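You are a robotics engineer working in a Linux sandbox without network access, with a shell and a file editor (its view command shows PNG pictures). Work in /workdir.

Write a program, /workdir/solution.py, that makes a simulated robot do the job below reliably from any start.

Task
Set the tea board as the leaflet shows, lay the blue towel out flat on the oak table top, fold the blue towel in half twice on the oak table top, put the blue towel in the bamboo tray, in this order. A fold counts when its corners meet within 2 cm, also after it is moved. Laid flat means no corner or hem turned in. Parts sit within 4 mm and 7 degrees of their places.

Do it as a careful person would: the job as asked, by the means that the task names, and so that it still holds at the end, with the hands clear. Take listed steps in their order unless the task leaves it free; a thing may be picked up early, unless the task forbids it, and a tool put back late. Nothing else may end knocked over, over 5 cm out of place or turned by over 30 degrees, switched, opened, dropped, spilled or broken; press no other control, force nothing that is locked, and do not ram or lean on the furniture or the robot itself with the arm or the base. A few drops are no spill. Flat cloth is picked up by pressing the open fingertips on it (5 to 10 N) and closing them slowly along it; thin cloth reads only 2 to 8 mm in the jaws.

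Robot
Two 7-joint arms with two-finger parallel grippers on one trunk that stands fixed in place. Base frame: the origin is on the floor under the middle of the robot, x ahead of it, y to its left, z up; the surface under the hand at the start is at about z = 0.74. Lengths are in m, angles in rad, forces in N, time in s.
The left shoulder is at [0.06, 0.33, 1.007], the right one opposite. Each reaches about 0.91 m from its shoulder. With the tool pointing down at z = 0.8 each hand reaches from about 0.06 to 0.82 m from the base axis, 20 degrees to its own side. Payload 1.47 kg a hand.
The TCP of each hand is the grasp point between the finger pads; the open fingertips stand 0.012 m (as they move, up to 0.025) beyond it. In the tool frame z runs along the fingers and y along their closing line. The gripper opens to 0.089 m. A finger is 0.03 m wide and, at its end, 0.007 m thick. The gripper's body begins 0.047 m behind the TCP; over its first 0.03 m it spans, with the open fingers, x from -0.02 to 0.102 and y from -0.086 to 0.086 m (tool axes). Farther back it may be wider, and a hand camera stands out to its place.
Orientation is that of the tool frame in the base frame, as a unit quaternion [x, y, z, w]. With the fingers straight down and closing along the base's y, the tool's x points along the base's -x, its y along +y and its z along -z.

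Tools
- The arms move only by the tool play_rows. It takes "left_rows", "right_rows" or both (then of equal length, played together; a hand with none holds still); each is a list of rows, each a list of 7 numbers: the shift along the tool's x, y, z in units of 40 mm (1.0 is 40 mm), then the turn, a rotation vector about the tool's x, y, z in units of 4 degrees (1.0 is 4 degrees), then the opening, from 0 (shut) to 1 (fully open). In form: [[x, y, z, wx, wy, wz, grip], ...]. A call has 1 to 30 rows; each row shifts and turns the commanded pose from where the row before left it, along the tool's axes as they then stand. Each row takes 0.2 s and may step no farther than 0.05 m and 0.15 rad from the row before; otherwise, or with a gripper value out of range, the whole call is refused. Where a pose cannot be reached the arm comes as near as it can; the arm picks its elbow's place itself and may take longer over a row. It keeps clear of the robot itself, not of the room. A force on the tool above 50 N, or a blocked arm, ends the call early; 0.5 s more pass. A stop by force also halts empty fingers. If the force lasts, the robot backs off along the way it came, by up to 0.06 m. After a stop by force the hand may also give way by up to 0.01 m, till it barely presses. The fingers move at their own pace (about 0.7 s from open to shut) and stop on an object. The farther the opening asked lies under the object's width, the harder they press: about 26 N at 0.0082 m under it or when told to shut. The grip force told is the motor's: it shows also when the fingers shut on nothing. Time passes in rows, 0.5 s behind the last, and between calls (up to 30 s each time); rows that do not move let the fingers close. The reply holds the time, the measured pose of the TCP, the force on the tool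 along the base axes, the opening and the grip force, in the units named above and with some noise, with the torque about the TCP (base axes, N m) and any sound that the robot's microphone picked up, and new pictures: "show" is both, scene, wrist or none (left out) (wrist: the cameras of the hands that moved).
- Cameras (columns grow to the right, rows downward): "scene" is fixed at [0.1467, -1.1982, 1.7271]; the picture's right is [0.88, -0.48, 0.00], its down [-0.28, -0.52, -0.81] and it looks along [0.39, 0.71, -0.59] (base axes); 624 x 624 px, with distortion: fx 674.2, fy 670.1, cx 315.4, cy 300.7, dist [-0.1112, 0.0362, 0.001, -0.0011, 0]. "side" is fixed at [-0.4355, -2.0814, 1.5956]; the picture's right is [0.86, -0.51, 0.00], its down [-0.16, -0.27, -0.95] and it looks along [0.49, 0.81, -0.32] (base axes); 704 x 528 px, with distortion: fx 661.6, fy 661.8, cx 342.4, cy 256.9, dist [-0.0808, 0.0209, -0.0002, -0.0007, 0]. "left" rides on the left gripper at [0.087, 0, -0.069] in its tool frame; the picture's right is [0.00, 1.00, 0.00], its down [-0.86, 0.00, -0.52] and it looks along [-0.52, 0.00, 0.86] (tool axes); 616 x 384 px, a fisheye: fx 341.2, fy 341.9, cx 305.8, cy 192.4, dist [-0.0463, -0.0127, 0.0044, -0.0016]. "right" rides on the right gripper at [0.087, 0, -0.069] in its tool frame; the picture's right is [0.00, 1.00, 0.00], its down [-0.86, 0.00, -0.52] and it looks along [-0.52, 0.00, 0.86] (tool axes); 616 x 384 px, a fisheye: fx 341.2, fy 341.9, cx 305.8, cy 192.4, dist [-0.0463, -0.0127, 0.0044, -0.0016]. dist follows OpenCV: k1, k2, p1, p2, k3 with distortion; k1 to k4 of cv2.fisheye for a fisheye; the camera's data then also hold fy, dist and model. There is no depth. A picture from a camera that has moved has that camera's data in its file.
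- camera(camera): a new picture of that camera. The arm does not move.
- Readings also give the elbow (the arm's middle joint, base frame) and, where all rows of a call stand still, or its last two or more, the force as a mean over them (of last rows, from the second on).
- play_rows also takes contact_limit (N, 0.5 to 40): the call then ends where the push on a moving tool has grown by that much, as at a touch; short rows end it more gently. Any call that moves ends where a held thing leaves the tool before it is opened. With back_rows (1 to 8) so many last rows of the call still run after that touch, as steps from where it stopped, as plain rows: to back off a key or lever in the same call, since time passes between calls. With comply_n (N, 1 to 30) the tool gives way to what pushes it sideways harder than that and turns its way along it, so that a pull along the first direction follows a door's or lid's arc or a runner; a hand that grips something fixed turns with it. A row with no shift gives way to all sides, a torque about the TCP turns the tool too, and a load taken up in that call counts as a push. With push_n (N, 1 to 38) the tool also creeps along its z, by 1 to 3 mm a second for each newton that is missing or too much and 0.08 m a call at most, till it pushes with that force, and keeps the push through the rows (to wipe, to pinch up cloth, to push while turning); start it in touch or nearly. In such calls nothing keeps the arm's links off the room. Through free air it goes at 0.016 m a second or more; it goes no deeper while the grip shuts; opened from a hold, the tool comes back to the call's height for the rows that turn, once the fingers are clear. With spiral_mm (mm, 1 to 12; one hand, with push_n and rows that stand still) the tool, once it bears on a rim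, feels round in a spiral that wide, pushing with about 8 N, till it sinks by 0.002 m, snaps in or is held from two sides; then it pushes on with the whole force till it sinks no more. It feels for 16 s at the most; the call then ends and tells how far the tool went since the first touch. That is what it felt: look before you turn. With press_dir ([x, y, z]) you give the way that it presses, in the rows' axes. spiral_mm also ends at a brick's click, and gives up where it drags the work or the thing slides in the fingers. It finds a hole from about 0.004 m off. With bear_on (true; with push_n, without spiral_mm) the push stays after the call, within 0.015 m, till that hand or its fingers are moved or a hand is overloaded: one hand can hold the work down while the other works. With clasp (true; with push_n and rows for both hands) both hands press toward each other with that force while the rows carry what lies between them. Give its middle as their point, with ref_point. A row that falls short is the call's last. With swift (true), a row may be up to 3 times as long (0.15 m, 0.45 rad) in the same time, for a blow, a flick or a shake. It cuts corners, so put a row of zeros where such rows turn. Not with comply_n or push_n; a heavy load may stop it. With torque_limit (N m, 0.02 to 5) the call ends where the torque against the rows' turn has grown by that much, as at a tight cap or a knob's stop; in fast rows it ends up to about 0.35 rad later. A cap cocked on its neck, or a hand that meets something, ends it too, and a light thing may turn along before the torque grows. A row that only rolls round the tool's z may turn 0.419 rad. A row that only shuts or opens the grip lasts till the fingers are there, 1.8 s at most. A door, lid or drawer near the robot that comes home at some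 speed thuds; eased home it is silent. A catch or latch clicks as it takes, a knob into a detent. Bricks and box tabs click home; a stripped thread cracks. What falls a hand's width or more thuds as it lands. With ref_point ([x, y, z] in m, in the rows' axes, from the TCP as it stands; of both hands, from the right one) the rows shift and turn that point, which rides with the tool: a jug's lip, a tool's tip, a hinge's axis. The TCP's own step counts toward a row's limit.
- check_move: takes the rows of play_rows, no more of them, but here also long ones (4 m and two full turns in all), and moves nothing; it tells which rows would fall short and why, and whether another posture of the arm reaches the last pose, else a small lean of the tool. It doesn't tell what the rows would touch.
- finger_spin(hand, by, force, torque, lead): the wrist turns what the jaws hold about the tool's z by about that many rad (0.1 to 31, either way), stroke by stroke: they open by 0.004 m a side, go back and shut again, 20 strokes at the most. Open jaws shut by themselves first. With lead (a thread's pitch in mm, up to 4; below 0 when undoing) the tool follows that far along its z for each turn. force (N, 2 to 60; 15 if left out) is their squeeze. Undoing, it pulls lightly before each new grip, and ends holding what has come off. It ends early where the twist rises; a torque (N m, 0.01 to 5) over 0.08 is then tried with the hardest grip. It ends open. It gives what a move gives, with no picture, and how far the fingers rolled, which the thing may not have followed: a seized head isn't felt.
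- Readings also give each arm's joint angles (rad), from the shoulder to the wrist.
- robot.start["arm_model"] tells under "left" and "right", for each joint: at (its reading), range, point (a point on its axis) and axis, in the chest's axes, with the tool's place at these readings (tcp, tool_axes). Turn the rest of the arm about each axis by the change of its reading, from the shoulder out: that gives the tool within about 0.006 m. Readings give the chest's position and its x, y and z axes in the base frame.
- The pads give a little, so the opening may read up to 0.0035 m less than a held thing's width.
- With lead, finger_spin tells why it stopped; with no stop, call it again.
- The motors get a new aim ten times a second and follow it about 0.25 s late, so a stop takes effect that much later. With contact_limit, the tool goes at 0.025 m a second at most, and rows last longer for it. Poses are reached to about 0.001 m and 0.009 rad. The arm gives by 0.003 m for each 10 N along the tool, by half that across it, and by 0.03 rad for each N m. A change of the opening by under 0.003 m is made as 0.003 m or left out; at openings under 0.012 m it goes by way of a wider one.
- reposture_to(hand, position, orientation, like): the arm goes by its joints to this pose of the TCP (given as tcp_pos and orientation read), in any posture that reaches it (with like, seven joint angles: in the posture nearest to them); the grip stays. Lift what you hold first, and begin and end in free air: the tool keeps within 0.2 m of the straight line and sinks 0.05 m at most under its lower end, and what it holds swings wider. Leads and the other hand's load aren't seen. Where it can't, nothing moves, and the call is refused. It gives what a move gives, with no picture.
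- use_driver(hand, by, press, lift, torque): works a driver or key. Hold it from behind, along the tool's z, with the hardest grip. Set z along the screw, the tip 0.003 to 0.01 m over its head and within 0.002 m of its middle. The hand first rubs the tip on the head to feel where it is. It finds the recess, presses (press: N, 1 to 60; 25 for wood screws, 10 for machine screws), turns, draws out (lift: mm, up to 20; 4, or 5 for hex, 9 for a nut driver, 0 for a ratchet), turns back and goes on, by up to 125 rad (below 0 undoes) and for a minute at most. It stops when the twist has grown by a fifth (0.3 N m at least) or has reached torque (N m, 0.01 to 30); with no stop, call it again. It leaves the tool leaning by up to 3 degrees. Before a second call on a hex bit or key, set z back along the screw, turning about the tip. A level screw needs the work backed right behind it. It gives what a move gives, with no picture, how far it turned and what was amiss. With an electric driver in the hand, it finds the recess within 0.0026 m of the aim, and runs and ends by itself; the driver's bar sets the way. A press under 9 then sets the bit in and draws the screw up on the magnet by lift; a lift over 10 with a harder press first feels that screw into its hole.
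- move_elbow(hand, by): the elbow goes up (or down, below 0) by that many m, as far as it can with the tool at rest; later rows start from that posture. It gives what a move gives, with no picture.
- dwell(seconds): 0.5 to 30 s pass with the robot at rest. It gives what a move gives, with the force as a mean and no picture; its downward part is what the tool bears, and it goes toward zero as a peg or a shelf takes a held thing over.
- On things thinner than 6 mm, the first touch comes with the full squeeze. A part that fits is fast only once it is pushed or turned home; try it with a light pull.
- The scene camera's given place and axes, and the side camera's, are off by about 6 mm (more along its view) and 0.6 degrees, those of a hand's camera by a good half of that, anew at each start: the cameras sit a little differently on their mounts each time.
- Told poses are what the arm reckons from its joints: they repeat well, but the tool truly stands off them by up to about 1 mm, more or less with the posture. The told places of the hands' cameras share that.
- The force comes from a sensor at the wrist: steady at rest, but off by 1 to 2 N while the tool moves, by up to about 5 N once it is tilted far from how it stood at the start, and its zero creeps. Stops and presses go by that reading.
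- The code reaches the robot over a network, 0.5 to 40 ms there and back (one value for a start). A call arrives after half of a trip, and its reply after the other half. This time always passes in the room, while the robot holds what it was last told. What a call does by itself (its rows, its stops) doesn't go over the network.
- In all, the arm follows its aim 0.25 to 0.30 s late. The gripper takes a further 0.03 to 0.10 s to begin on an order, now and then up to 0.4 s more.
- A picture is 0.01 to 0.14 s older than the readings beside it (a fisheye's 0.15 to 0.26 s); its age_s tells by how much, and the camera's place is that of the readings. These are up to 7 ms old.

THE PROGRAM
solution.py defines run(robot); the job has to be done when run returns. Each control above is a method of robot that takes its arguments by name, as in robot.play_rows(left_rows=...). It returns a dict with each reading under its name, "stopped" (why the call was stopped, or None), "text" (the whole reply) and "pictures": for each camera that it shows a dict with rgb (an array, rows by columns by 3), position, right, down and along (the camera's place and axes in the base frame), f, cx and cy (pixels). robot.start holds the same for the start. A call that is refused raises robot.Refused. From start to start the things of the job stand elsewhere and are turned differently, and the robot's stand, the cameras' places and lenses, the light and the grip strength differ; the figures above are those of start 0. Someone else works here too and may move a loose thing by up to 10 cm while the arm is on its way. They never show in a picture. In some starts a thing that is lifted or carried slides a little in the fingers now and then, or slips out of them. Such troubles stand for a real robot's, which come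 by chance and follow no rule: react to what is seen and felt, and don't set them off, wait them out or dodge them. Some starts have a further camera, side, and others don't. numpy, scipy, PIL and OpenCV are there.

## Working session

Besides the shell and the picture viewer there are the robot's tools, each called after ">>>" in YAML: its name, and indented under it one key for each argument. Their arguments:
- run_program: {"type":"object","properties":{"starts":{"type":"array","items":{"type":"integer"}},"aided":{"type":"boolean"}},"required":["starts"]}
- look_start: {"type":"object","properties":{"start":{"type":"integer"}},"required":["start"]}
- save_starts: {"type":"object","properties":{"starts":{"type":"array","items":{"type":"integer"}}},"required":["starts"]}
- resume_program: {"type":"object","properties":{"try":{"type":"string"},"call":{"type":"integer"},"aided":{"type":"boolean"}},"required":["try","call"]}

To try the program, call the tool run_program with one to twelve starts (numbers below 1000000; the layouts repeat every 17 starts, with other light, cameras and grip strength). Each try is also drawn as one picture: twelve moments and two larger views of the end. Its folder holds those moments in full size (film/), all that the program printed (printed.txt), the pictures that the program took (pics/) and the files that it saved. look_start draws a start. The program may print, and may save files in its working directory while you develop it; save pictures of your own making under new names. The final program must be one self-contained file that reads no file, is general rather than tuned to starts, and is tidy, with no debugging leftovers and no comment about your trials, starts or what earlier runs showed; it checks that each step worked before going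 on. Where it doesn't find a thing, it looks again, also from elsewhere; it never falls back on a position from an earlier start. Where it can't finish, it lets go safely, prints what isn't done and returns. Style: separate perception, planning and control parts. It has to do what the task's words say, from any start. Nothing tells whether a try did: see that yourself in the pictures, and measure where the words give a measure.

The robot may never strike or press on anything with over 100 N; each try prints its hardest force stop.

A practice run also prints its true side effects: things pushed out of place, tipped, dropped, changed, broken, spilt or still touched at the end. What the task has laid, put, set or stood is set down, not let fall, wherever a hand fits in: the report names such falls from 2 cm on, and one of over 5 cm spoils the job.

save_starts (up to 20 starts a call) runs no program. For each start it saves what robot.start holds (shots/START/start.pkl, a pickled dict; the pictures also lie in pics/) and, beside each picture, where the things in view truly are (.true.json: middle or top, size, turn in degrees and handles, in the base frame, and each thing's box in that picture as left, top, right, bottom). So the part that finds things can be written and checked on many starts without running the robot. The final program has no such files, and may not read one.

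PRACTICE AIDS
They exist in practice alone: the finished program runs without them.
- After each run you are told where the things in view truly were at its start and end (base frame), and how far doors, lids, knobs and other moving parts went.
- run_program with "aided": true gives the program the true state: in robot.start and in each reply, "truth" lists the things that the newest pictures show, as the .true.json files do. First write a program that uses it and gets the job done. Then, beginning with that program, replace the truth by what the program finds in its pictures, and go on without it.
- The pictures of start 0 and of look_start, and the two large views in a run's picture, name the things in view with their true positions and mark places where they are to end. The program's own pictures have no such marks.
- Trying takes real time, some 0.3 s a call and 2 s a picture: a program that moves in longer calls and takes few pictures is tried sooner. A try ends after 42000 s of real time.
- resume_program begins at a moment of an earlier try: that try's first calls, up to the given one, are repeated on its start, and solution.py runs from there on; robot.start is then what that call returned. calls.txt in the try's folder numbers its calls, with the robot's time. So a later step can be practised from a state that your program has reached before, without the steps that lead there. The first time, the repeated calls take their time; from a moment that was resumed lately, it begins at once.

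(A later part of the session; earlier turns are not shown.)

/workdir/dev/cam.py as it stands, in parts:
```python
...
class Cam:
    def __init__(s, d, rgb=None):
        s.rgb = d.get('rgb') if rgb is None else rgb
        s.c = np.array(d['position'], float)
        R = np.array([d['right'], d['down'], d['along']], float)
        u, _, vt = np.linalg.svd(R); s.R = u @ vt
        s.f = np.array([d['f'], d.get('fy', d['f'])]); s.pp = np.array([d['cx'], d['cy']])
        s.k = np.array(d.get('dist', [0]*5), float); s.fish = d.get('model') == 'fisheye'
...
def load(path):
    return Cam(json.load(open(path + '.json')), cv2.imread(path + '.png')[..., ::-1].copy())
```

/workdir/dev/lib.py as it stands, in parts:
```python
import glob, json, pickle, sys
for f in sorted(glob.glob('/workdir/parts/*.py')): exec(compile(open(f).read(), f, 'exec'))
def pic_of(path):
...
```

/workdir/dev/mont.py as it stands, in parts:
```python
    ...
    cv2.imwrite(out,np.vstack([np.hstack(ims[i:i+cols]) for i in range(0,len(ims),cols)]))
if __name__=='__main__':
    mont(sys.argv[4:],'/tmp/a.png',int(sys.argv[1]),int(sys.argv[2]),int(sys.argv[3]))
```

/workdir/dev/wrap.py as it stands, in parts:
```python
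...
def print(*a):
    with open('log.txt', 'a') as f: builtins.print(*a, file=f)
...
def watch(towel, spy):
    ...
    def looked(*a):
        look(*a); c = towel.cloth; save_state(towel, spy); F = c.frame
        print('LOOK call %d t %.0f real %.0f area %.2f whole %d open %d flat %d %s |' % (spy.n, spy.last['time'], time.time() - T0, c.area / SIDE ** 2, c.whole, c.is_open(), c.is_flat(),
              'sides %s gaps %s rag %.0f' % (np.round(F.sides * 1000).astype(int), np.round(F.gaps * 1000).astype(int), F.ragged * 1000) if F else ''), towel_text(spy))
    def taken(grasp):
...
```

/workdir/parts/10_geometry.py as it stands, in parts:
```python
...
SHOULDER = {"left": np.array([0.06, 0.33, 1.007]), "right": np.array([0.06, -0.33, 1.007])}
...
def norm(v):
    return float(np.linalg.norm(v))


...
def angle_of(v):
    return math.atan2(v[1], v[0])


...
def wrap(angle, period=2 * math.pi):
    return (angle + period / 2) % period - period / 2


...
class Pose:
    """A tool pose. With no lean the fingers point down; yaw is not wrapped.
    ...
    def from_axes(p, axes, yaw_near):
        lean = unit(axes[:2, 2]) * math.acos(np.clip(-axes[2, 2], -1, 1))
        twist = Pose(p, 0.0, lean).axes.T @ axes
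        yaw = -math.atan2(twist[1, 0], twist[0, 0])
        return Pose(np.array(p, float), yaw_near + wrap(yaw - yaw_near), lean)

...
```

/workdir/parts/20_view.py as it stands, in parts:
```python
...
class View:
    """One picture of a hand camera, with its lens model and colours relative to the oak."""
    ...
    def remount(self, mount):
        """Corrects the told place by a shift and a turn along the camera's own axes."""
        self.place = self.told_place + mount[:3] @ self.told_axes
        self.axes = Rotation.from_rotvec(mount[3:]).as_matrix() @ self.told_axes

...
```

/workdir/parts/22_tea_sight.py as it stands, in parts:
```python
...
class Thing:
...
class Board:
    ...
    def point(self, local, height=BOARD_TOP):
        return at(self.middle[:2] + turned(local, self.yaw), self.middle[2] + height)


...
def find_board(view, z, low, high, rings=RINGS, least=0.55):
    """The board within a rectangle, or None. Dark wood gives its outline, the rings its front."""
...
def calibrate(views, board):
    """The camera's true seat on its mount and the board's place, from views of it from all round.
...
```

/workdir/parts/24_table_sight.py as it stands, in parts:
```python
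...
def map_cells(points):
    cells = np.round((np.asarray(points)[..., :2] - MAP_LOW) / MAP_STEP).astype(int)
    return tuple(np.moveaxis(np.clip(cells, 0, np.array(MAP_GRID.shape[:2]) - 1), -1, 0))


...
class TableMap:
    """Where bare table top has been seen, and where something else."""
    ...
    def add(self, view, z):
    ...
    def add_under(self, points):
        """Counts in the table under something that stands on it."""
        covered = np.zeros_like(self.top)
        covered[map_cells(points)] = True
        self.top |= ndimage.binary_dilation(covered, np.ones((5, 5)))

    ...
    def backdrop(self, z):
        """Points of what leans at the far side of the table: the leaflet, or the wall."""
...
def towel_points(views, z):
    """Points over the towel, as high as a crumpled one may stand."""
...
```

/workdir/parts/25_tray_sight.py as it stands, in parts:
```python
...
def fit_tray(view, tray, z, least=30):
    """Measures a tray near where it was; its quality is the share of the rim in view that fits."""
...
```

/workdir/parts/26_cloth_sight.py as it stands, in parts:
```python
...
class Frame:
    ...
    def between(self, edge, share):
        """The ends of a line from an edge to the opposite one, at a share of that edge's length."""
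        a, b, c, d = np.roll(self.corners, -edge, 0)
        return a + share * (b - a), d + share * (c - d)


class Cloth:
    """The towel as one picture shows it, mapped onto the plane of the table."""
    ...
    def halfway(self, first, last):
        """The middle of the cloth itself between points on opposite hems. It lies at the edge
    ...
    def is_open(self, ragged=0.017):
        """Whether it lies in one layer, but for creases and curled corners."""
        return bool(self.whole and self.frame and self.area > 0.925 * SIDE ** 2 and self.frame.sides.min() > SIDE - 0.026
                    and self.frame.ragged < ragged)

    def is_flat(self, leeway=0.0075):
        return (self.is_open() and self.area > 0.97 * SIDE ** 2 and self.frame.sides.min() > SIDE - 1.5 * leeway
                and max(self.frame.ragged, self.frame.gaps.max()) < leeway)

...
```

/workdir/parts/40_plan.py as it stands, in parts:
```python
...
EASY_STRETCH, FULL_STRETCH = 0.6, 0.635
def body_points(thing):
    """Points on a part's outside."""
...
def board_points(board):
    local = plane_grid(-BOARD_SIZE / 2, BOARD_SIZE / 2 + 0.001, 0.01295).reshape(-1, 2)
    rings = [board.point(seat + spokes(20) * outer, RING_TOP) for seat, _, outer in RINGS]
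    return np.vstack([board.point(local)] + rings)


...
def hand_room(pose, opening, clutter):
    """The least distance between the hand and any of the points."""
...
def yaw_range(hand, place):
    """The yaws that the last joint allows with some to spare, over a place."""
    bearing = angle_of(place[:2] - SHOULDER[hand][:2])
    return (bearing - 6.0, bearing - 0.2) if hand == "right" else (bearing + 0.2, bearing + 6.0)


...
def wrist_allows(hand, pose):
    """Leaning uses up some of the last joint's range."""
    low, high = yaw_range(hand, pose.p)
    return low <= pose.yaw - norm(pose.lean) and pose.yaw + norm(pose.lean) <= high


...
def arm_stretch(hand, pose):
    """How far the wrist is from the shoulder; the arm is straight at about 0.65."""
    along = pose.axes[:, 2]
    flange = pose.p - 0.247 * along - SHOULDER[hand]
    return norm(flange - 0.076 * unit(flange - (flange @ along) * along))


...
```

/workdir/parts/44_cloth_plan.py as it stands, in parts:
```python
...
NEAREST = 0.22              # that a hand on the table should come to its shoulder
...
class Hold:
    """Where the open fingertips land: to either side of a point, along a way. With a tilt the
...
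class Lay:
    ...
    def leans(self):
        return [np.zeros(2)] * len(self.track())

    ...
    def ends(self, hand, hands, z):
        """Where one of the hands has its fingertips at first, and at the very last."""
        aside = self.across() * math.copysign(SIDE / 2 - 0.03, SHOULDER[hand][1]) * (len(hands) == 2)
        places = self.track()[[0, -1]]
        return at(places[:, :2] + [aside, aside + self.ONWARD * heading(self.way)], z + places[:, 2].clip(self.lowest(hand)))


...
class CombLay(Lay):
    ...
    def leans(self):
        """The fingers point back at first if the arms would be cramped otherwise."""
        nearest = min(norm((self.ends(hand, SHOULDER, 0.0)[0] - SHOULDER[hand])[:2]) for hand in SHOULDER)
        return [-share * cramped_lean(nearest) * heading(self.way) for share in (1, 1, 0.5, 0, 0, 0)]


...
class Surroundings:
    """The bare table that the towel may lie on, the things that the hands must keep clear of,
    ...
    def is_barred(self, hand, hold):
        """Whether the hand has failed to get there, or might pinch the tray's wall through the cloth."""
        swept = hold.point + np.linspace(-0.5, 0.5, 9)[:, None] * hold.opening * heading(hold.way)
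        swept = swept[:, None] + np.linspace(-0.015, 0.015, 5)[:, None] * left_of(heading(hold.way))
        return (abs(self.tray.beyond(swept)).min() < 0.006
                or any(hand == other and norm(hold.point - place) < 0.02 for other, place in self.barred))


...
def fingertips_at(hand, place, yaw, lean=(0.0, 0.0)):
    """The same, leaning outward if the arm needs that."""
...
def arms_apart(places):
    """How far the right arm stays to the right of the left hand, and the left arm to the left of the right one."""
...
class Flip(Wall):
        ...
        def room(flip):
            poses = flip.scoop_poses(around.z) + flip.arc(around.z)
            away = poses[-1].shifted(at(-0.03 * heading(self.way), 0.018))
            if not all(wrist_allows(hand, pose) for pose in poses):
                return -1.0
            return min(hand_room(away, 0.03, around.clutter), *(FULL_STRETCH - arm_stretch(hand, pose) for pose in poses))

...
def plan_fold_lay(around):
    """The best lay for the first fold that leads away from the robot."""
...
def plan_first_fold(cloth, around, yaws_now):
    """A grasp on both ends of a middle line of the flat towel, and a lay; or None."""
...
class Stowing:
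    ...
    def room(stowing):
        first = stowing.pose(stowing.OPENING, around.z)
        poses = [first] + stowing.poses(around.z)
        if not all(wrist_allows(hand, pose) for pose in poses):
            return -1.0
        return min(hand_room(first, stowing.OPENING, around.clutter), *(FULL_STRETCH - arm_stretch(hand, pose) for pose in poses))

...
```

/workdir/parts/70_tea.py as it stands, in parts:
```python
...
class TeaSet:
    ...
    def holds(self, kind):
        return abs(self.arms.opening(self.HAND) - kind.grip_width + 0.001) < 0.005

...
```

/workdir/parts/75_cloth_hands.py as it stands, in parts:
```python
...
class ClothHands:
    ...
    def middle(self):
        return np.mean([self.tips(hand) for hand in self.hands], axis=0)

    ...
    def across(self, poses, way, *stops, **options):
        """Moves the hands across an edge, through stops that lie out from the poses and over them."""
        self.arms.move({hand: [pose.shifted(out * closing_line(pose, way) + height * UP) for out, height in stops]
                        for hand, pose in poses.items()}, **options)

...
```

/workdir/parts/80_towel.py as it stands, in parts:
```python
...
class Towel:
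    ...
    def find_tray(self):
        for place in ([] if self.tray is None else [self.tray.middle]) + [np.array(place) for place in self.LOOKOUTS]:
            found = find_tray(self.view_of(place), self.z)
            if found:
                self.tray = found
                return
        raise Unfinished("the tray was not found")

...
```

View /tmp/a.png

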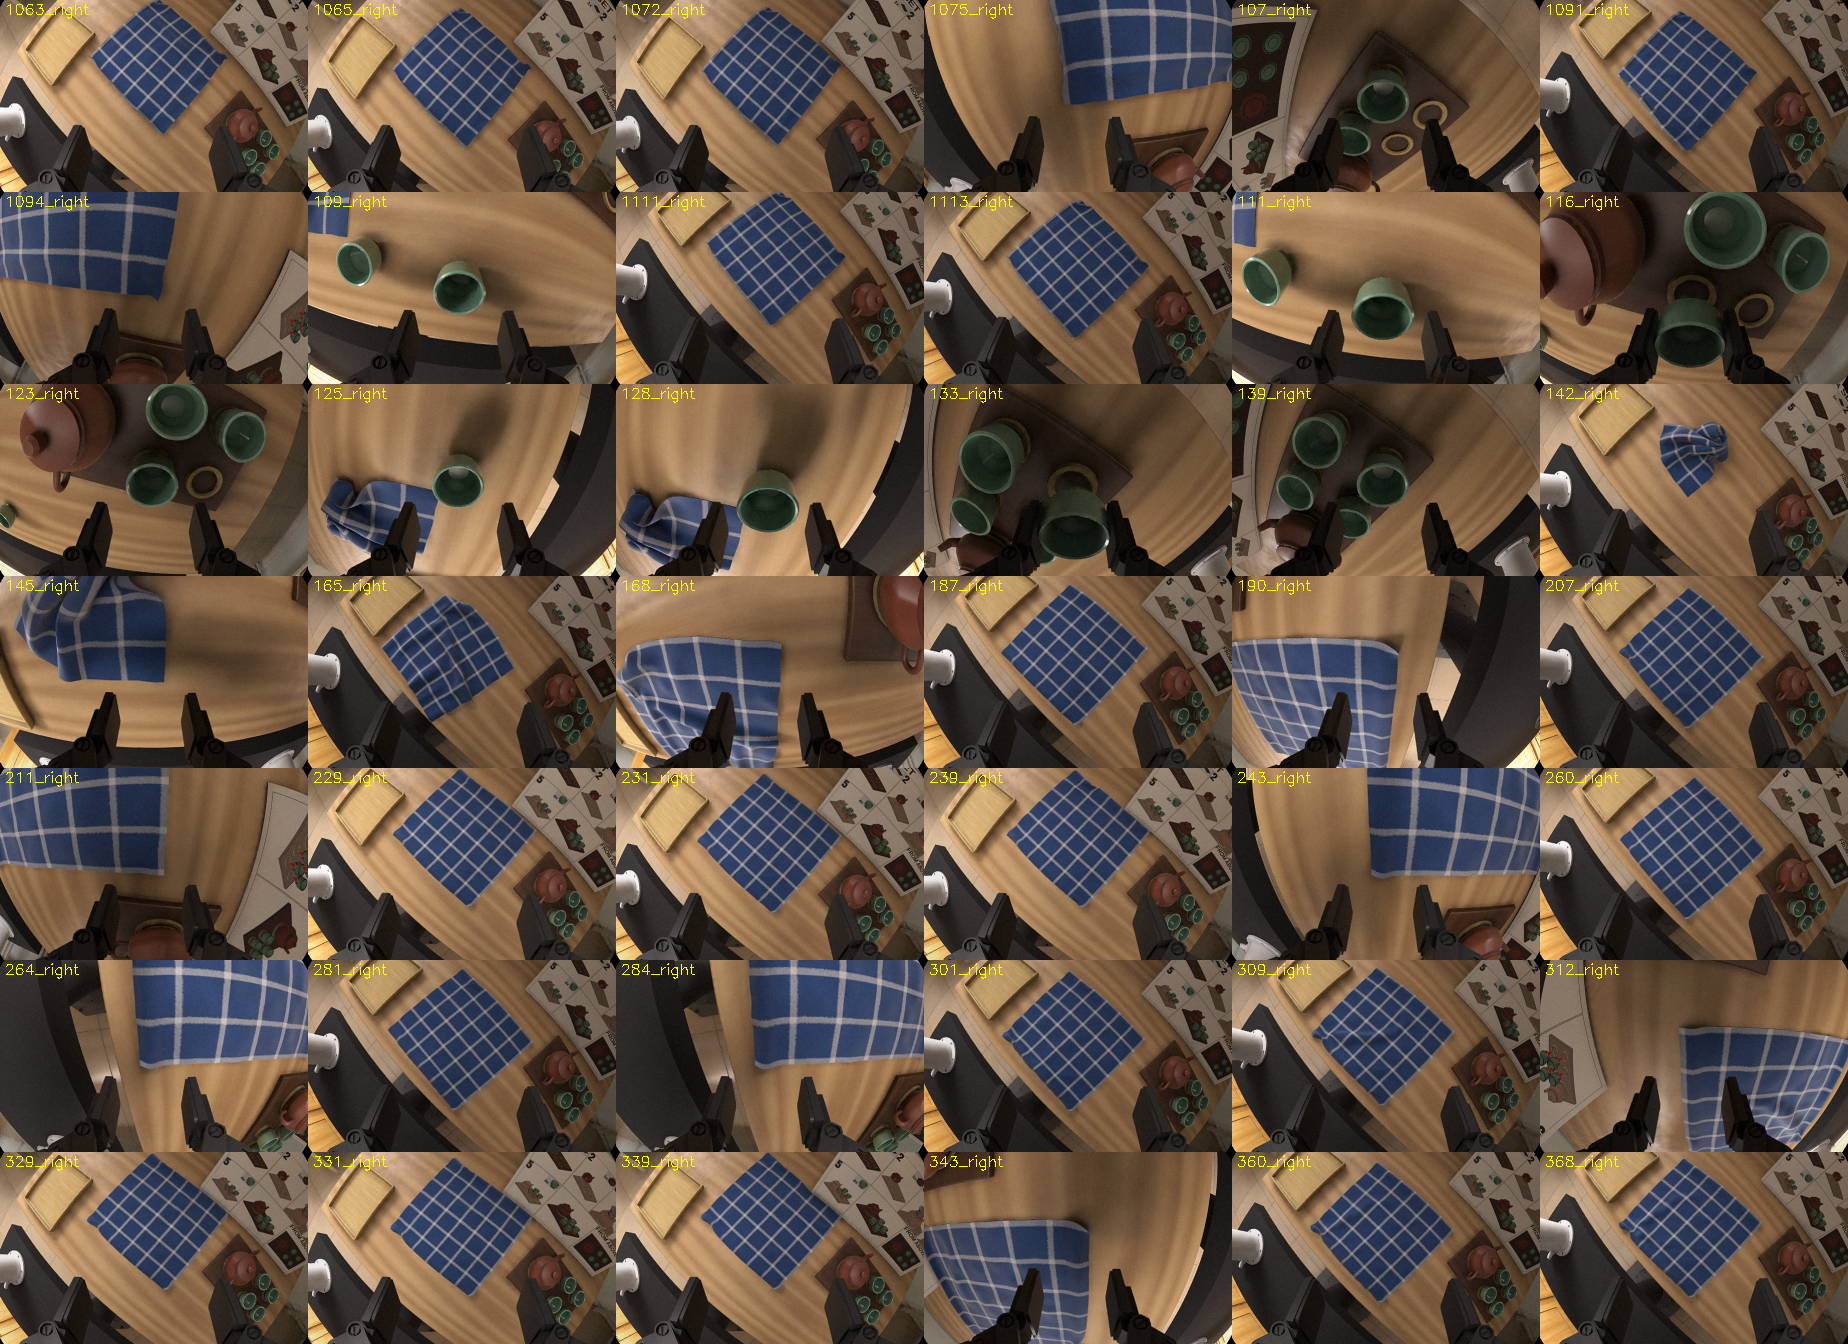

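```bash
cd /workdir; cat parts/20_view.py parts/24_table_sight.py; sed -n 1,200p parts/40_plan.py
```

```text
# ---------------------------------------------------------------- perception: pictures

class View:
    """One picture of a hand camera, with its lens model and colours relative to the oak."""

    def __init__(self, picture, pose, opening, mount):
        self.told_axes, self.told_place = CAMERA_AXES @ pose.axes.T, pose.p + pose.axes @ CAMERA_IN_TOOL
        self.focal = np.array([picture["f"], picture.get("fy", picture["f"])])
        self.middle = np.array([picture["cx"], picture["cy"]])
        self.lens = np.array(picture["dist"], float)
        self.remount(mount)
        self.rgb = np.asarray(picture["rgb"], np.float32)
        self.clear = self._clear_of_fingers(opening)
        logs = np.log(cv2.GaussianBlur(self.rgb, (0, 0), 0.6) + 6)
        tones = np.dstack([logs[..., 1], logs[..., 0] - logs[..., 1], logs[..., 1] - logs[..., 2]])
        self.tones = (tones - self._oak_tone(tones)).astype(np.float32)

    def remount(self, mount):
        """Corrects the told place by a shift and a turn along the camera's own axes."""
        self.place = self.told_place + mount[:3] @ self.told_axes
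        self.axes = Rotation.from_rotvec(mount[3:]).as_matrix() @ self.told_axes

    def project(self, points):
        return self._through_lens((np.asarray(points, float) - self.place) @ self.axes.T)

    def sample(self, points, image=None):
        """The tones (lightness, red over green, green over blue) at points, and which are in view."""
        pixels = self.project(points).astype(np.float32)
        shape = pixels.shape[:-1]
        grid = pixels.reshape(-1, shape[-1] if shape else 1, 2)
        image = self.tones if image is None else image
        values = cv2.remap(image, grid, None, cv2.INTER_LINEAR, borderMode=cv2.BORDER_REPLICATE)
        seen = cv2.remap(self.clear, grid, None, cv2.INTER_NEAREST)
        return values.reshape(shape + image.shape[2:]), seen.reshape(shape) > 0

    def slide_to(self, points, z):
        """Moves points along their lines of sight to the height z."""
        rays = np.asarray(points, float) - self.place
        return self.place + rays * ((z - self.place[2]) / rays[..., 2])[..., None]

    def _through_lens(self, q):
        r = np.maximum(np.hypot(q[..., 0], q[..., 1]), 1e-9)
        angle = np.minimum(np.arctan2(r, q[..., 2]), 1.4)
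        bent = angle * np.polyval([*self.lens[3::-1], 1.0], angle * angle)
        return q[..., :2] * (bent / r)[..., None] * self.focal + self.middle

    def _clear_of_fingers(self, opening):
        height, width = self.rgb.shape[:2]
        clear = np.zeros((height, width), np.uint8)
        clear[2:-2, 2:-2] = 1
        rows, columns = np.mgrid[:height, :width]
        clear[np.hypot(columns - self.middle[0], rows - self.middle[1]) > 335] = 0
        tip = finger_reach(opening)
        for side in (-1, 1):
            for thick, low, high in ((0.009, tip + 0.002, tip - 0.03), (0.013, tip - 0.012, tip - 0.04),
                                     (0.03, tip - 0.032, tip - 0.07)):
                corners = np.array(list(itertools.product(
                    (-0.017, 0.018), side * (opening / 2 + np.array([-0.002, thick])), (low, high))))
                pixels = self._through_lens((corners - CAMERA_IN_TOOL) @ CAMERA_AXES.T)
                cv2.fillConvexPoly(clear, cv2.convexHull(np.round(pixels).astype(np.int32)), 0)
        return clear

    def _oak_tone(self, tones):
        """The commonest strongly yellow-brown tone of the picture."""
        usable = tones[self.clear > 0][::7]
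        warm = usable[(usable[:, 1] + usable[:, 2] > 0.3) & (usable[:, 2] > 0.5 * usable[:, 1])
                      & (usable[:, 1] > 0)]
        warm = warm if len(warm) > 100 else usable
        warm = warm[warm[:, 0] >= np.percentile(warm[:, 0], 30)]
        return np.median(warm[warm[:, 2] >= np.percentile(warm[:, 2], 30)], axis=0)


# ---------------------------------------------------------------- perception: the table

MAP_LOW, MAP_HIGH, MAP_STEP = (0.1, -0.8), (1.05, 0.8), 0.005
MAP_GRID = plane_grid(MAP_LOW, MAP_HIGH, MAP_STEP)


def map_cells(points):
    cells = np.round((np.asarray(points)[..., :2] - MAP_LOW) / MAP_STEP).astype(int)
    return tuple(np.moveaxis(np.clip(cells, 0, np.array(MAP_GRID.shape[:2]) - 1), -1, 0))


def biggest_patch(mask):
    labels, count = ndimage.label(mask)
    return labels == 1 + np.argmax(np.bincount(labels.ravel())[1:]) if count else mask


class TableMap:
    """Where bare table top has been seen, and where something else."""

    def __init__(self):
        self.top = np.zeros(MAP_GRID.shape[:2], bool)
        self.seen = np.zeros_like(self.top)
        self.oak, self.other = np.zeros(self.top.shape), np.zeros(self.top.shape)

    def add(self, view, z):
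        tones, seen = view.sample(at(MAP_GRID, z))
        seen &= np.linalg.norm(MAP_GRID - view.place[:2], axis=-1) < 1.3 * (view.place[2] - z)
        oak = biggest_patch(ndimage.binary_opening((is_oak(tones) > 0.5) & seen, np.ones((3, 3))))
        self.top |= oak
        self.seen |= seen
        self.oak += oak
        self.other += seen & ~oak & (is_blue(tones) < 0.5)

    def add_under(self, points):
        """Counts in the table under something that stands on it."""
        covered = np.zeros_like(self.top)
        covered[map_cells(points)] = True
        self.top |= ndimage.binary_dilation(covered, np.ones((5, 5)))

    def inland(self):
        """How far each place lies inside the table's near edge and its two ends. The floor can
        look like oak in one picture, but it does not end along a straight line in all of them."""
        share = (self.oak + 1e-3) / (self.oak + self.other + 2e-3)
        drops = -np.dstack([ndimage.gaussian_filter(share, 1.5, order=order) for order in ((1, 0), (0, 1))])
        known = ndimage.binary_erosion(self.seen, np.ones((7, 7)))
        places = MAP_GRID - MAP_GRID[self.oak > self.other].mean(0)

        def edge(out, among):
            offsets = np.round(places[among] @ out / MAP_STEP).astype(int).clip(0)
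            steps = np.bincount(offsets, drops[among] @ out * (offsets > 0), 1)
            return steps.max(), out, np.argmax(steps) * MAP_STEP - places @ out

        _, out, inside = max((edge(heading(angle), known) for angle in np.radians(np.arange(160, 200.1, 0.5))),
                             key=lambda found: found[0])
        ends = [edge(side * left_of(out), known & (abs(inside - 0.1) < 0.1)) for side in (-1, 1)]
        return np.min([inside] + [distance for strength, _, distance in ends if strength > 3], axis=0)

    def surface(self):
        """The table top with the gaps closed that things on it leave."""
        padded = np.pad(biggest_patch(self.top), 12)
        closed = ndimage.binary_closing(padded, np.ones((21, 21)))
        return ndimage.binary_fill_holes(closed)[12:-12, 12:-12]

    def backdrop(self, z):
        """Points of what leans at the far side of the table: the leaflet, or the wall."""
        surface, points = self.surface(), []
        rises = np.arange(0.0, 0.28, 0.015)
        for j in range(0, surface.shape[1], 2):
            on = np.flatnonzero(surface[:, j])
            if len(on) < 30:
                continue
            ends = np.flatnonzero(~surface[:, j] & self.seen[:, j] & (np.arange(len(surface)) > on[29]))
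            if len(ends):
                points.append(at(MAP_GRID[ends[0], j] + rises[:, None] * [0.48, 0.0], z + rises))
        return np.vstack(points) if points else np.zeros((0, 3))


def towel_points(views, z):
    """Points over the towel, as high as a crumpled one may stand."""
    blue, bare = np.zeros(MAP_GRID.shape[:2], bool), np.zeros(MAP_GRID.shape[:2], bool)
    for view in views:
        tones, seen = view.sample(at(MAP_GRID, z + 0.01))
        blue |= seen & (is_blue(tones) > 0.5)
        bare |= seen & (is_oak(tones) > 0.5)
    cloth = ndimage.binary_closing(blue & ~bare, np.ones((3, 3)))
    cloth = biggest_patch(ndimage.binary_opening(cloth, np.ones((3, 3))))
    heights = np.minimum(0.06, 0.01 + 2.0 * MAP_STEP * ndimage.distance_transform_edt(cloth))
    return at(MAP_GRID[cloth], z + heights[cloth])


# ---------------------------------------------------------------- planning: room for the hand

EASY_STRETCH, FULL_STRETCH = 0.6, 0.635


def body_points(thing):
    """Points on a part's outside."""
    kind, rim = thing.kind, spokes(20)
    if kind is POT:
        line = np.vstack([SPOUT_LINE + [0.004, 0.003], (HANDLE_LINE + [0.004, 0.003]) * [-1, 1]])
        levels = ((0.035, 0.012), (0.043, 0.025), (0.041, 0.042), (0.032, 0.064), (0.015, 0.064))
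        extra = [at(line[:, :1] * heading(thing.spout), line[:, 1])]
    elif kind is LID:
        levels, extra = ((0.029, 0.009), (0.018, 0.015), (0.007, 0.032)), []
    else:
        levels = [(kind.radius, kind.height * share) for share in (0.4, 0.7, 1.0)] + [(0.012, kind.height)]
        extra = []
    return thing.foot + np.vstack([at(rim * radius, z) for radius, z in levels] + extra)


def board_points(board):
    local = plane_grid(-BOARD_SIZE / 2, BOARD_SIZE / 2 + 0.001, 0.01295).reshape(-1, 2)
    rings = [board.point(seat + spokes(20) * outer, RING_TOP) for seat, _, outer in RINGS]
    return np.vstack([board.point(local)] + rings)


def hand_boxes(opening):
    """The hand as boxes (low and high corner) in the tool's frame, for its side toward +y."""
    tip, half = finger_reach(opening), opening / 2
    return np.array([[[-0.015, half, tip - 0.014], [0.015, half + 0.007, tip]],
                     [[-0.015, half, tip - 0.036], [0.015, half + 0.011, tip - 0.014]],
                     [[-0.018, half, -0.047], [0.018, half + 0.03, tip - 0.036]],
                     [[-0.02, 0.0, -0.08], [0.04, max(0.06, half + 0.042), -0.047]],
                     [[0.04, 0.0, -0.12], [0.112, 0.027, -0.047]],
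                     [[-0.07, 0.0, -0.26], [0.06, 0.06, -0.08]]])


def hand_room(pose, opening, clutter):
    """The least distance between the hand and any of the points."""
    local = (clutter[np.linalg.norm(clutter[:, :2] - pose.p[:2], axis=1) < 0.22] - pose.p) @ pose.axes
    local[:, 1] = abs(local[:, 1])
    boxes = hand_boxes(opening)
    outside = np.maximum(boxes[:, 0] - local[:, None], local[:, None] - boxes[:, 1])
    gaps = np.linalg.norm(np.maximum(outside, 0), axis=-1) + np.minimum(outside.max(-1), 0)
    return float(gaps.min(initial=0.1))


def yaw_range(hand, place):
    """The yaws that the last joint allows with some to spare, over a place."""
    bearing = angle_of(place[:2] - SHOULDER[hand][:2])
    return (bearing - 6.0, bearing - 0.2) if hand == "right" else (bearing + 0.2, bearing + 6.0)


def allowed_yaw(hand, place, wish):
    return float(np.clip(wish, *yaw_range(hand, place)))


def wrist_allows(hand, pose):
    """Leaning uses up some of the last joint's range."""
    low, high = yaw_range(hand, pose.p)
    return low <= pose.yaw - norm(pose.lean) and pose.yaw + norm(pose.lean) <= high


def easy_posture(hand, pose, swing=0.0):
    """Rough joint angles for a pose, with the elbow up or swung outward, and no joint near its end."""
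    bearing, stretch = angle_of(pose.p[:2] - SHOULDER[hand][:2]), arm_stretch(hand, pose)
    mirror = 1 if hand == "right" else -1
    return [mirror * bearing + 0.7 * swing, 3.6 * stretch - 1.5, -swing, 3.6 - 3.7 * stretch, -swing, 1.2,
            float(np.clip(mirror * (bearing - pose.yaw) - math.pi + 0.6 * swing, -2.9, 2.9))]


def arm_stretch(hand, pose):
    """How far the wrist is from the shoulder; the arm is straight at about 0.65."""
    along = pose.axes[:, 2]
    flange = pose.p - 0.247 * along - SHOULDER[hand]
    return norm(flange - 0.076 * unit(flange - (flange @ along) * along))


def within_reach(hand, pose):
    """The pose, drawn in toward the shoulder if the arm would be too straight there."""
    for _ in range(3):
        pose = pose.shifted(at(unit(SHOULDER[hand][:2] - pose.p[:2]), 0.0) * max(0.0, arm_stretch(hand, pose) - FULL_STRETCH))
    return pose


def looking_at(target, distance, yaw, tilt=CAMERA_TILT):
    """The pose from which the camera has the target in its middle; with the full tilt, from above."""
    pose = Pose(np.zeros(3), yaw, -heading(yaw) * tilt)
    return replace(pose, p=target - pose.axes @ (distance * CAMERA_AXES[2] + CAMERA_IN_TOOL))


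# ---------------------------------------------------------------- planning: moving a part

def approach_opening(kind):
    return min(MAX_OPENING, kind.grip_width + (0.02 if kind is LID else 0.012))


def holding(kind, foot, yaw):
    return Pose(foot + UP * (kind.grip_height + finger_reach(kind.grip_width)), yaw)


def plan_grip(hand, thing, seat, spout, clutter, yaw_now):
    """The yaws at which to take a part and to set it on its seat."""
    kind, opening = thing.kind, approach_opening(thing.kind)

    def options(foot, yaws):
        low, high = yaw_range(hand, foot)
        return [(yaw, min(0.012, hand_room(holding(kind, foot, yaw), opening, clutter)))
                for yaw in yaws if low <= yaw <= high]

    if kind is POT:
        askew = np.radians([0, -12, 12, -24, 24, -36, 36])
        yaws = (np.arange(-3, 4)[:, None] * math.pi + askew).ravel()
        pairs = [(a, b) for a in options(thing.foot, wrap(thing.spout) + yaws) for b in options(seat, wrap(spout) + yaws)
                 if abs(wrap((b[0] - a[0]) - (spout - thing.spout))) < 0.01]
    else:
        yaws = np.radians(np.arange(-400, 401, 10))
        pairs = itertools.product(options(thing.foot, yaws), options(seat, yaws))

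    def merit(pair):
        (take, room), (put, room_after) = pair
        askew = abs(wrap(take - thing.spout, math.pi)) if kind is POT else 0.0
        return (2000 * min(room, room_after) + 500 * (room + room_after) - 20 * askew
                - abs(put - take) - 0.7 * abs(take - yaw_now))

    (take, _), (put, _) = max(pairs, key=merit)
    return take, put


def plan_carry(start, end, radius, clutter, surface):
    """A way for a part's foot that keeps low, over the table and round things rather than over them,
    but leaves room for the part to slide a little in the fingers."""
    def height(a, b):
        span = b[:2] - a[:2]
        share = np.clip((clutter[:, :2] - a[:2]) @ span / max(span @ span, 1e-9), 0, 1)
        near = np.linalg.norm(clutter[:, :2] - a[:2] - share[:, None] * span, axis=1) < radius
        return max(start[2], clutter[near, 2].max(initial=0.0)) + 0.022

    def cost(way):
        legs = list(zip(way, way[1:]))
        return sum(norm(b[:2] - a[:2]) * (0.001 + height(a, b) - start[2]) for a, b in legs) + 0.0005 * len(legs)

    inland = ndimage.binary_erosion(surface, np.ones((17, 17)))[::5, ::5]
    stops = MAP_GRID[::5, ::5][inland]
    detour = np.linalg.norm(stops - start[:2], axis=1) + np.linalg.norm(stops - end[:2], axis=1)
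    stops = stops[detour < norm(end[:2] - start[:2]) + 0.2]
    way = min([[start, end]] + [[start, at(stop, 0.0), end] for stop in stops], key=cost)
    heights = [height(a, b) for a, b in zip(way, way[1:])]
    heights[-1] = max(heights[-1], end[2])
    points = []
    for a, b, z in zip(way, way[1:], heights):
        points += [at(a, z), at(b, z)]
    return points


def keep_clear(poses, opening, clutter):
    """Raises the level legs of a way until the hand has room all along them."""
    for i, (a, b) in enumerate(zip(poses, poses[1:])):
        if norm((b.p - a.p)[:2]) < 0.01:
            continue
        for _ in range(8):
            if all(hand_room(a.toward(b, t), opening, clutter) > 0.004 for t in np.linspace(0, 1, 16)):
                break
            a, b = a.shifted(0.01 * UP), b.shifted(0.01 * UP)
        poses[i], poses[i + 1] = a, b
    return poses
```

```bash
cd /workdir; cat > dev/offline.py <<'EOF'
"""rebuilds the program's looks from the pictures of an unaided try"""
import sys, glob, json, os, pickle, re
import numpy as np
from PIL import Image
def code():
    g = {'__name__': 'sol'}
    import types; m = types.ModuleType('sol'); sys.modules['sol'] = m
    exec(''.join(open(f).read() for f in sorted(glob.glob('/workdir/parts/*.py'))), m.__dict__); return m
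S = code()
def pics(run):
    return sorted([f for f in glob.glob(f'/workdir/runs/{run}/pics/*.png') if not os.path.basename(f).startswith('000')], key=lambda f: int(os.path.basename(f).split('_')[0]))
def view(f, mount=np.zeros(6), opening=0.089):
    j = json.load(open(f[:-4] + '.json')); j['rgb'] = np.array(Image.open(f).convert('RGB'))
    A = np.array([j['right'], j['down'], j['along']]); axes = (np.linalg.inv(S.CAMERA_AXES) @ A).T
    u, _, vt = np.linalg.svd(axes); axes = u @ vt
    pose = S.Pose.from_axes(np.array(j['position']) - axes @ S.CAMERA_IN_TOOL, axes, 0.0)
    v = S.View(j, pose, opening, mount); v.file = f; v.pose = pose; return v
def looks(run, z=0.74):
    """yields (picture, cloth, around) for each look at the towel"""
    F = pics(run); far = [view(f) for f in F[:2]]
    board = max(filter(None, [S.find_board(v, z, S.MAP_LOW, S.MAP_HIGH) for v in far]), key=lambda b: b.quality)
    mount, board = S.calibrate([view(f) for f in F[2:6]] + far, board)
    table = S.TableMap()
    for v in far: v.remount(mount); table.add(v, z)
    table.add_under(S.board_points(board))
    towel = S.towel_points(far, z); table.add_under(towel); place = towel[:, :2].mean(0); tray = None
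    pot = S.Thing(S.POT, board.point(S.POT_SEAT), 1.0, board.yaw + np.pi / 2)
    placed = [pot, S.Thing(S.INFUSER, pot.foot + 0.028 * S.UP, 1.0), S.Thing(S.LID, pot.foot + 0.059 * S.UP, 1.0)] + [S.Thing(S.CUP, board.point(s), 1.0) for s in S.CUP_SEATS]
    for f in F[25:]:
        j = json.load(open(f[:-4] + '.json'))
        if 'left' in f or j['position'][2] < z + 0.33: yield f, None, None; continue
        v = view(f, mount); table.add(v, z)
        cloth = S.Cloth(v, z, place)
        if not cloth.found: continue
        place = cloth.middle
        fit = tray and S.fit_tray(v, tray, z)
        if not fit or fit.quality < 0.6 or S.norm(fit.middle - tray.middle) > 0.008: tray = S.find_tray(v, z) or tray
        table.add_under(cloth.grid[cloth.mask][::5])
        clutter = np.vstack([S.body_points(t) for t in placed] + [S.board_points(board), table.backdrop(z)])
        yield f, cloth, tray and S.Surroundings(table, board, tray, clutter, z, [])
def text(c):
    F = c.frame
    return 'area %.2f whole %d open %d flat %d ' % (c.area / S.SIDE ** 2, c.whole, c.is_open(), c.is_flat()) + ('sides %s gaps %s rag %.0f' % (np.round(F.sides * 1000).astype(int), np.round(F.gaps * 1000).astype(int), F.ragged * 1000) if F else '')
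if __name__ == '__main__':
    for run in sys.argv[1:]:
        print('==', run); other = []
        for f, c, around in looks(run):
            n = os.path.basename(f)[:-4]
            if c is None: other.append(n); continue
            print(n.split('_')[0], text(c), '@', c.middle.round(2), '|', ' '.join(o.replace('_right', 'r').replace('_left', 'l') for o in other[-3:])); other = []
EOF
cat > /tmp/t.py <<'EOF'
import sys; sys.path.insert(0, '/workdir/dev')
from offline import *
n = 0
for f, c, around in looks('054_start5012'):
    if c is None: continue
    print(os.path.basename(f), text(c), c.middle.round(3))
    if c.is_flat(0.0085):
        lay = S.plan_fold_lay(around); p = S.plan_first_fold(c, around, {'left': 1.5, 'right': -1.5})
        print('   lay', lay.middle.round(3), round(lay.way, 2), round(lay.merit, 3), lay.first_lean, 'tray', around.tray.middle.round(3), round(around.tray.yaw, 3), 'plan', p and p[0].merit)
        n += 1
        if n == 1: pickle.dump((c, around), open('/tmp/c.pkl', 'wb'))
        if n > 4: break
EOF
time python3 /tmp/t.py
```

```text
142_right.png area 0.31 whole 1 open 0 flat 0  [0.466 0.087]
165_right.png area 0.87 whole 1 open 0 flat 0 sides [278 291 273 267] gaps [ 3 14 35  3] rag 26 [0.397 0.072]
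187_right.png area 1.00 whole 1 open 1 flat 1 sides [294 293 295 293] gaps [0 5 2 4] rag 4 [0.417 0.04 ]
   lay [0.405 0.137] -0.0 0.028 0.11842087730816675 tray [0.38 0.36] -0.001 plan None
207_right.png area 0.98 whole 1 open 1 flat 0 sides [295 296 281 290] gaps [6 3 4 4] rag 5 [0.41  0.033]
229_right.png area 0.99 whole 0 open 0 flat 0 sides [296 297 278 296] gaps [5 4 3 3] rag 11 [0.51  0.049]
231_right.png area 0.99 whole 1 open 1 flat 0 sides [297 297 277 297] gaps [6 5 3 2] rag 13 [0.51  0.049]
239_right.png area 0.98 whole 1 open 1 flat 0 sides [295 293 281 296] gaps [6 3 0 3] rag 9 [0.522 0.054]
260_right.png area 1.00 whole 1 open 1 flat 1 sides [293 297 288 296] gaps [3 3 1 2] rag 3 [0.416 0.034]
   lay [0.405 0.137] -0.0 0.028 0.11842087730816675 tray [0.38 0.36] -0.001 plan None
281_right.png area 1.00 whole 1 open 1 flat 1 sides [290 298 289 295] gaps [2 2 2 1] rag 3 [0.419 0.036]
   lay [0.405 0.137] -0.0 0.028 0.11842087730816675 tray [0.38 0.36] -0.001 plan None
301_right.png area 0.96 whole 1 open 1 flat 0 sides [288 288 298 276] gaps [3 2 4 2] rag 6 [0.42  0.048]
309_right.png area 0.96 whole 1 open 1 flat 0 sides [288 288 298 279] gaps [1 3 5 2] rag 8 [0.41  0.052]
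329_right.png area 0.98 whole 0 open 0 flat 0 sides [290 293 278 297] gaps [5 2 2 4] rag 13 [0.521 0.037]
331_right.png area 0.97 whole 1 open 1 flat 0 sides [293 294 275 298] gaps [6 3 2 3] rag 13 [0.52  0.037]
339_right.png area 0.96 whole 0 open 0 flat 0 sides [276 295 282 296] gaps [5 1 2 5] rag 9 [0.534 0.045]
360_right.png area 0.97 whole 1 open 1 flat 0 sides [288 292 298 276] gaps [5 4 5 1] rag 7 [0.42  0.043]
368_right.png area 0.97 whole 1 open 1 flat 0 sides [288 288 299 282] gaps [2 3 5 1] rag 10 [0.409 0.047]
375_right.png area 0.99 whole 1 open 1 flat 0 sides [291 299 298 284] gaps [2 6 4 1] rag 8 [0.402 0.045]
   lay [0.405 0.137] -0.0 0.028 0.11842087730816675 tray [0.38 0.36] -0.001 plan None
395_right.png area 0.98 whole 1 open 1 flat 1 sides [293 295 288 287] gaps [3 6 5 1] rag 6 [0.455 0.039]
   lay [0.405 0.137] -0.0 0.028 0.11842087730816675 tray [0.38 0.36] -0.001 plan None
real	0m12.711s
user	0m12.689s
sys	0m0.636s
```

```bash
cd /workdir; cat > /tmp/t.py <<'EOF'
import sys; sys.path.insert(0, '/workdir/dev')
from offline import *
from sol import *
c, around = pickle.load(open('/tmp/c.pkl', 'rb'))
lay = plan_fold_lay(around); print(lay, c.frame.corners)
for edge in (0, 1):
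    lines = [c.frame.between(edge, share) for share in (0.085, 0.915)]
    right, left = sorted((Hold(c.halfway(a, b), angle_of(b - a), 0.044, thickest=0.0045) for a, b in lines), key=lambda hold: hold.point[1])
    print(edge, right.point, left.point, arms_apart({"left": left.point, "right": right.point}))
    turn = wrap(angle_of(lay.across()) - angle_of(left.point - right.point)); holds = {"right": right, "left": left}
    for hand, hold in holds.items():
        for yaw in wrap(hold.way + math.pi / 2, math.pi) + math.pi * np.arange(-3, 4):
            first = hold.pose(yaw, around.z)
            hung, last = (fingertips_at(hand, lay.ends(hand, holds, around.z)[k], yaw + turn, lay.leans()[k]) for k in (0, -1))
            if wrist_allows(hand, first): print('  ', hand, round(yaw, 2), [wrist_allows(hand, p) for p in (first, hung, last)], around.is_barred(hand, hold), np.round([hand_room(first, hold.opening, around.clutter), hand_room(last, 0.03, around.clutter), FULL_STRETCH - arm_stretch(hand, first), norm(hold.point - SHOULDER[hand][:2]) - NEAREST + 0.02], 4), last.p.round(3), np.round(yaw_range(hand, last.p), 2))
EOF
python3 /tmp/t.py
```

```text
FoldLay(length=0.1475, middle=array([0.40527046, 0.13744888]), way=np.float64(-0.0005440930532920607), merit=np.float64(0.027999999999999997), wall=Wall(foot=array([0.38033603, 0.25796247]), way=np.float64(1.5702522337416045)), first_lean=0.11842087730816675) [[ 0.26471396  0.18206891]
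 [ 0.27719943 -0.11174633]
 [ 0.57047462 -0.10226661]
 [ 0.55747285  0.19208729]]
0 [ 0.42175435 -0.08204175] [0.40917835 0.16197879] 0.24434438782741374
   right -4.68 [np.True_, np.True_, np.False_] False [0.0368 0.0771 0.2724 0.2386] [0.465 0.02  0.775] [-5.29  0.51]
   right -1.54 [np.True_, np.True_, np.True_] False [0.0575 0.1    0.2724 0.2386] [0.465 0.02  0.775] [-5.29  0.51]
   left 1.6 [np.True_, np.True_, np.True_] False [ 0.077  -0.0146  0.3235  0.1875] [0.465 0.255 0.8  ] [0.02 5.82]
   left 4.75 [np.True_, np.True_, np.True_] False [ 0.0484 -0.0047  0.3235  0.1875] [0.465 0.255 0.8  ] [0.02 5.82]
1 [0.29582055 0.03698905] [0.53897932 0.04607974] 0.13180905438026447
   right -3.1 [np.True_, np.True_, np.True_] False [0.1    0.1    0.2748 0.2362] [0.465 0.02  0.775] [-5.29  0.51]
   right 0.04 [np.True_, np.False_, np.False_] False [0.1    0.0769 0.2748 0.2362] [0.465 0.02  0.775] [-5.29  0.51]
   left 0.04 [np.True_, np.True_, np.True_] False [ 0.0975 -0.0151  0.1542  0.3568] [0.465 0.255 0.8  ] [0.02 5.82]
   left 3.19 [np.True_, np.True_, np.True_] False [ 0.0528 -0.0051  0.1542  0.3568] [0.465 0.255 0.8  ] [0.02 5.82]
```

```bash
cd /workdir; cat > /tmp/t.py <<'EOF'
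import sys; sys.path.insert(0, '/workdir/dev')
from offline import *
from sol import *
c, around = pickle.load(open('/tmp/c.pkl', 'rb'))
P = around.clutter; near = P[(np.linalg.norm(P[:, :2] - [0.465, 0.255], axis=1) < 0.15) & (P[:, 2] > 0.77)]; print(near.round(3)[::6])
ims = []
for run in ('054_start5012', '054_start5003', '054_start5006', '054_start5008'):
    for f, c, around in looks(run):
        if c is not None and around and int(os.path.basename(f).split('_')[0]) > 200: break
    im = np.zeros(around.room.shape + (3,), np.uint8); im[around.room > 0] = (90, 90, 90)
    P = around.clutter; im[map_cells(P[P[:, 2] < 0.77])] = (0, 255, 0); im[map_cells(P[P[:, 2] > 0.77])] = (0, 0, 255)
    ims.append(cv2.resize(im[::-1, ::-1], None, fx=2, fy=2, interpolation=0))
cv2.imwrite('/tmp/a.png', np.vstack([np.hstack(ims[:2]), np.hstack(ims[2:])]))
EOF
python3 /tmp/t.py
```

```text
[[0.512 0.31  0.785]
 [0.555 0.31  0.875]
 [0.598 0.31  0.965]
 [0.548 0.32  0.86 ]
 [0.591 0.32  0.95 ]
 [0.54  0.33  0.845]
 [0.584 0.33  0.935]
 [0.54  0.34  0.845]
 [0.584 0.34  0.935]
 [0.548 0.35  0.86 ]
 [0.519 0.36  0.8  ]
 [0.562 0.36  0.89 ]
 [0.54  0.37  0.845]
 [0.533 0.38  0.83 ]]
```

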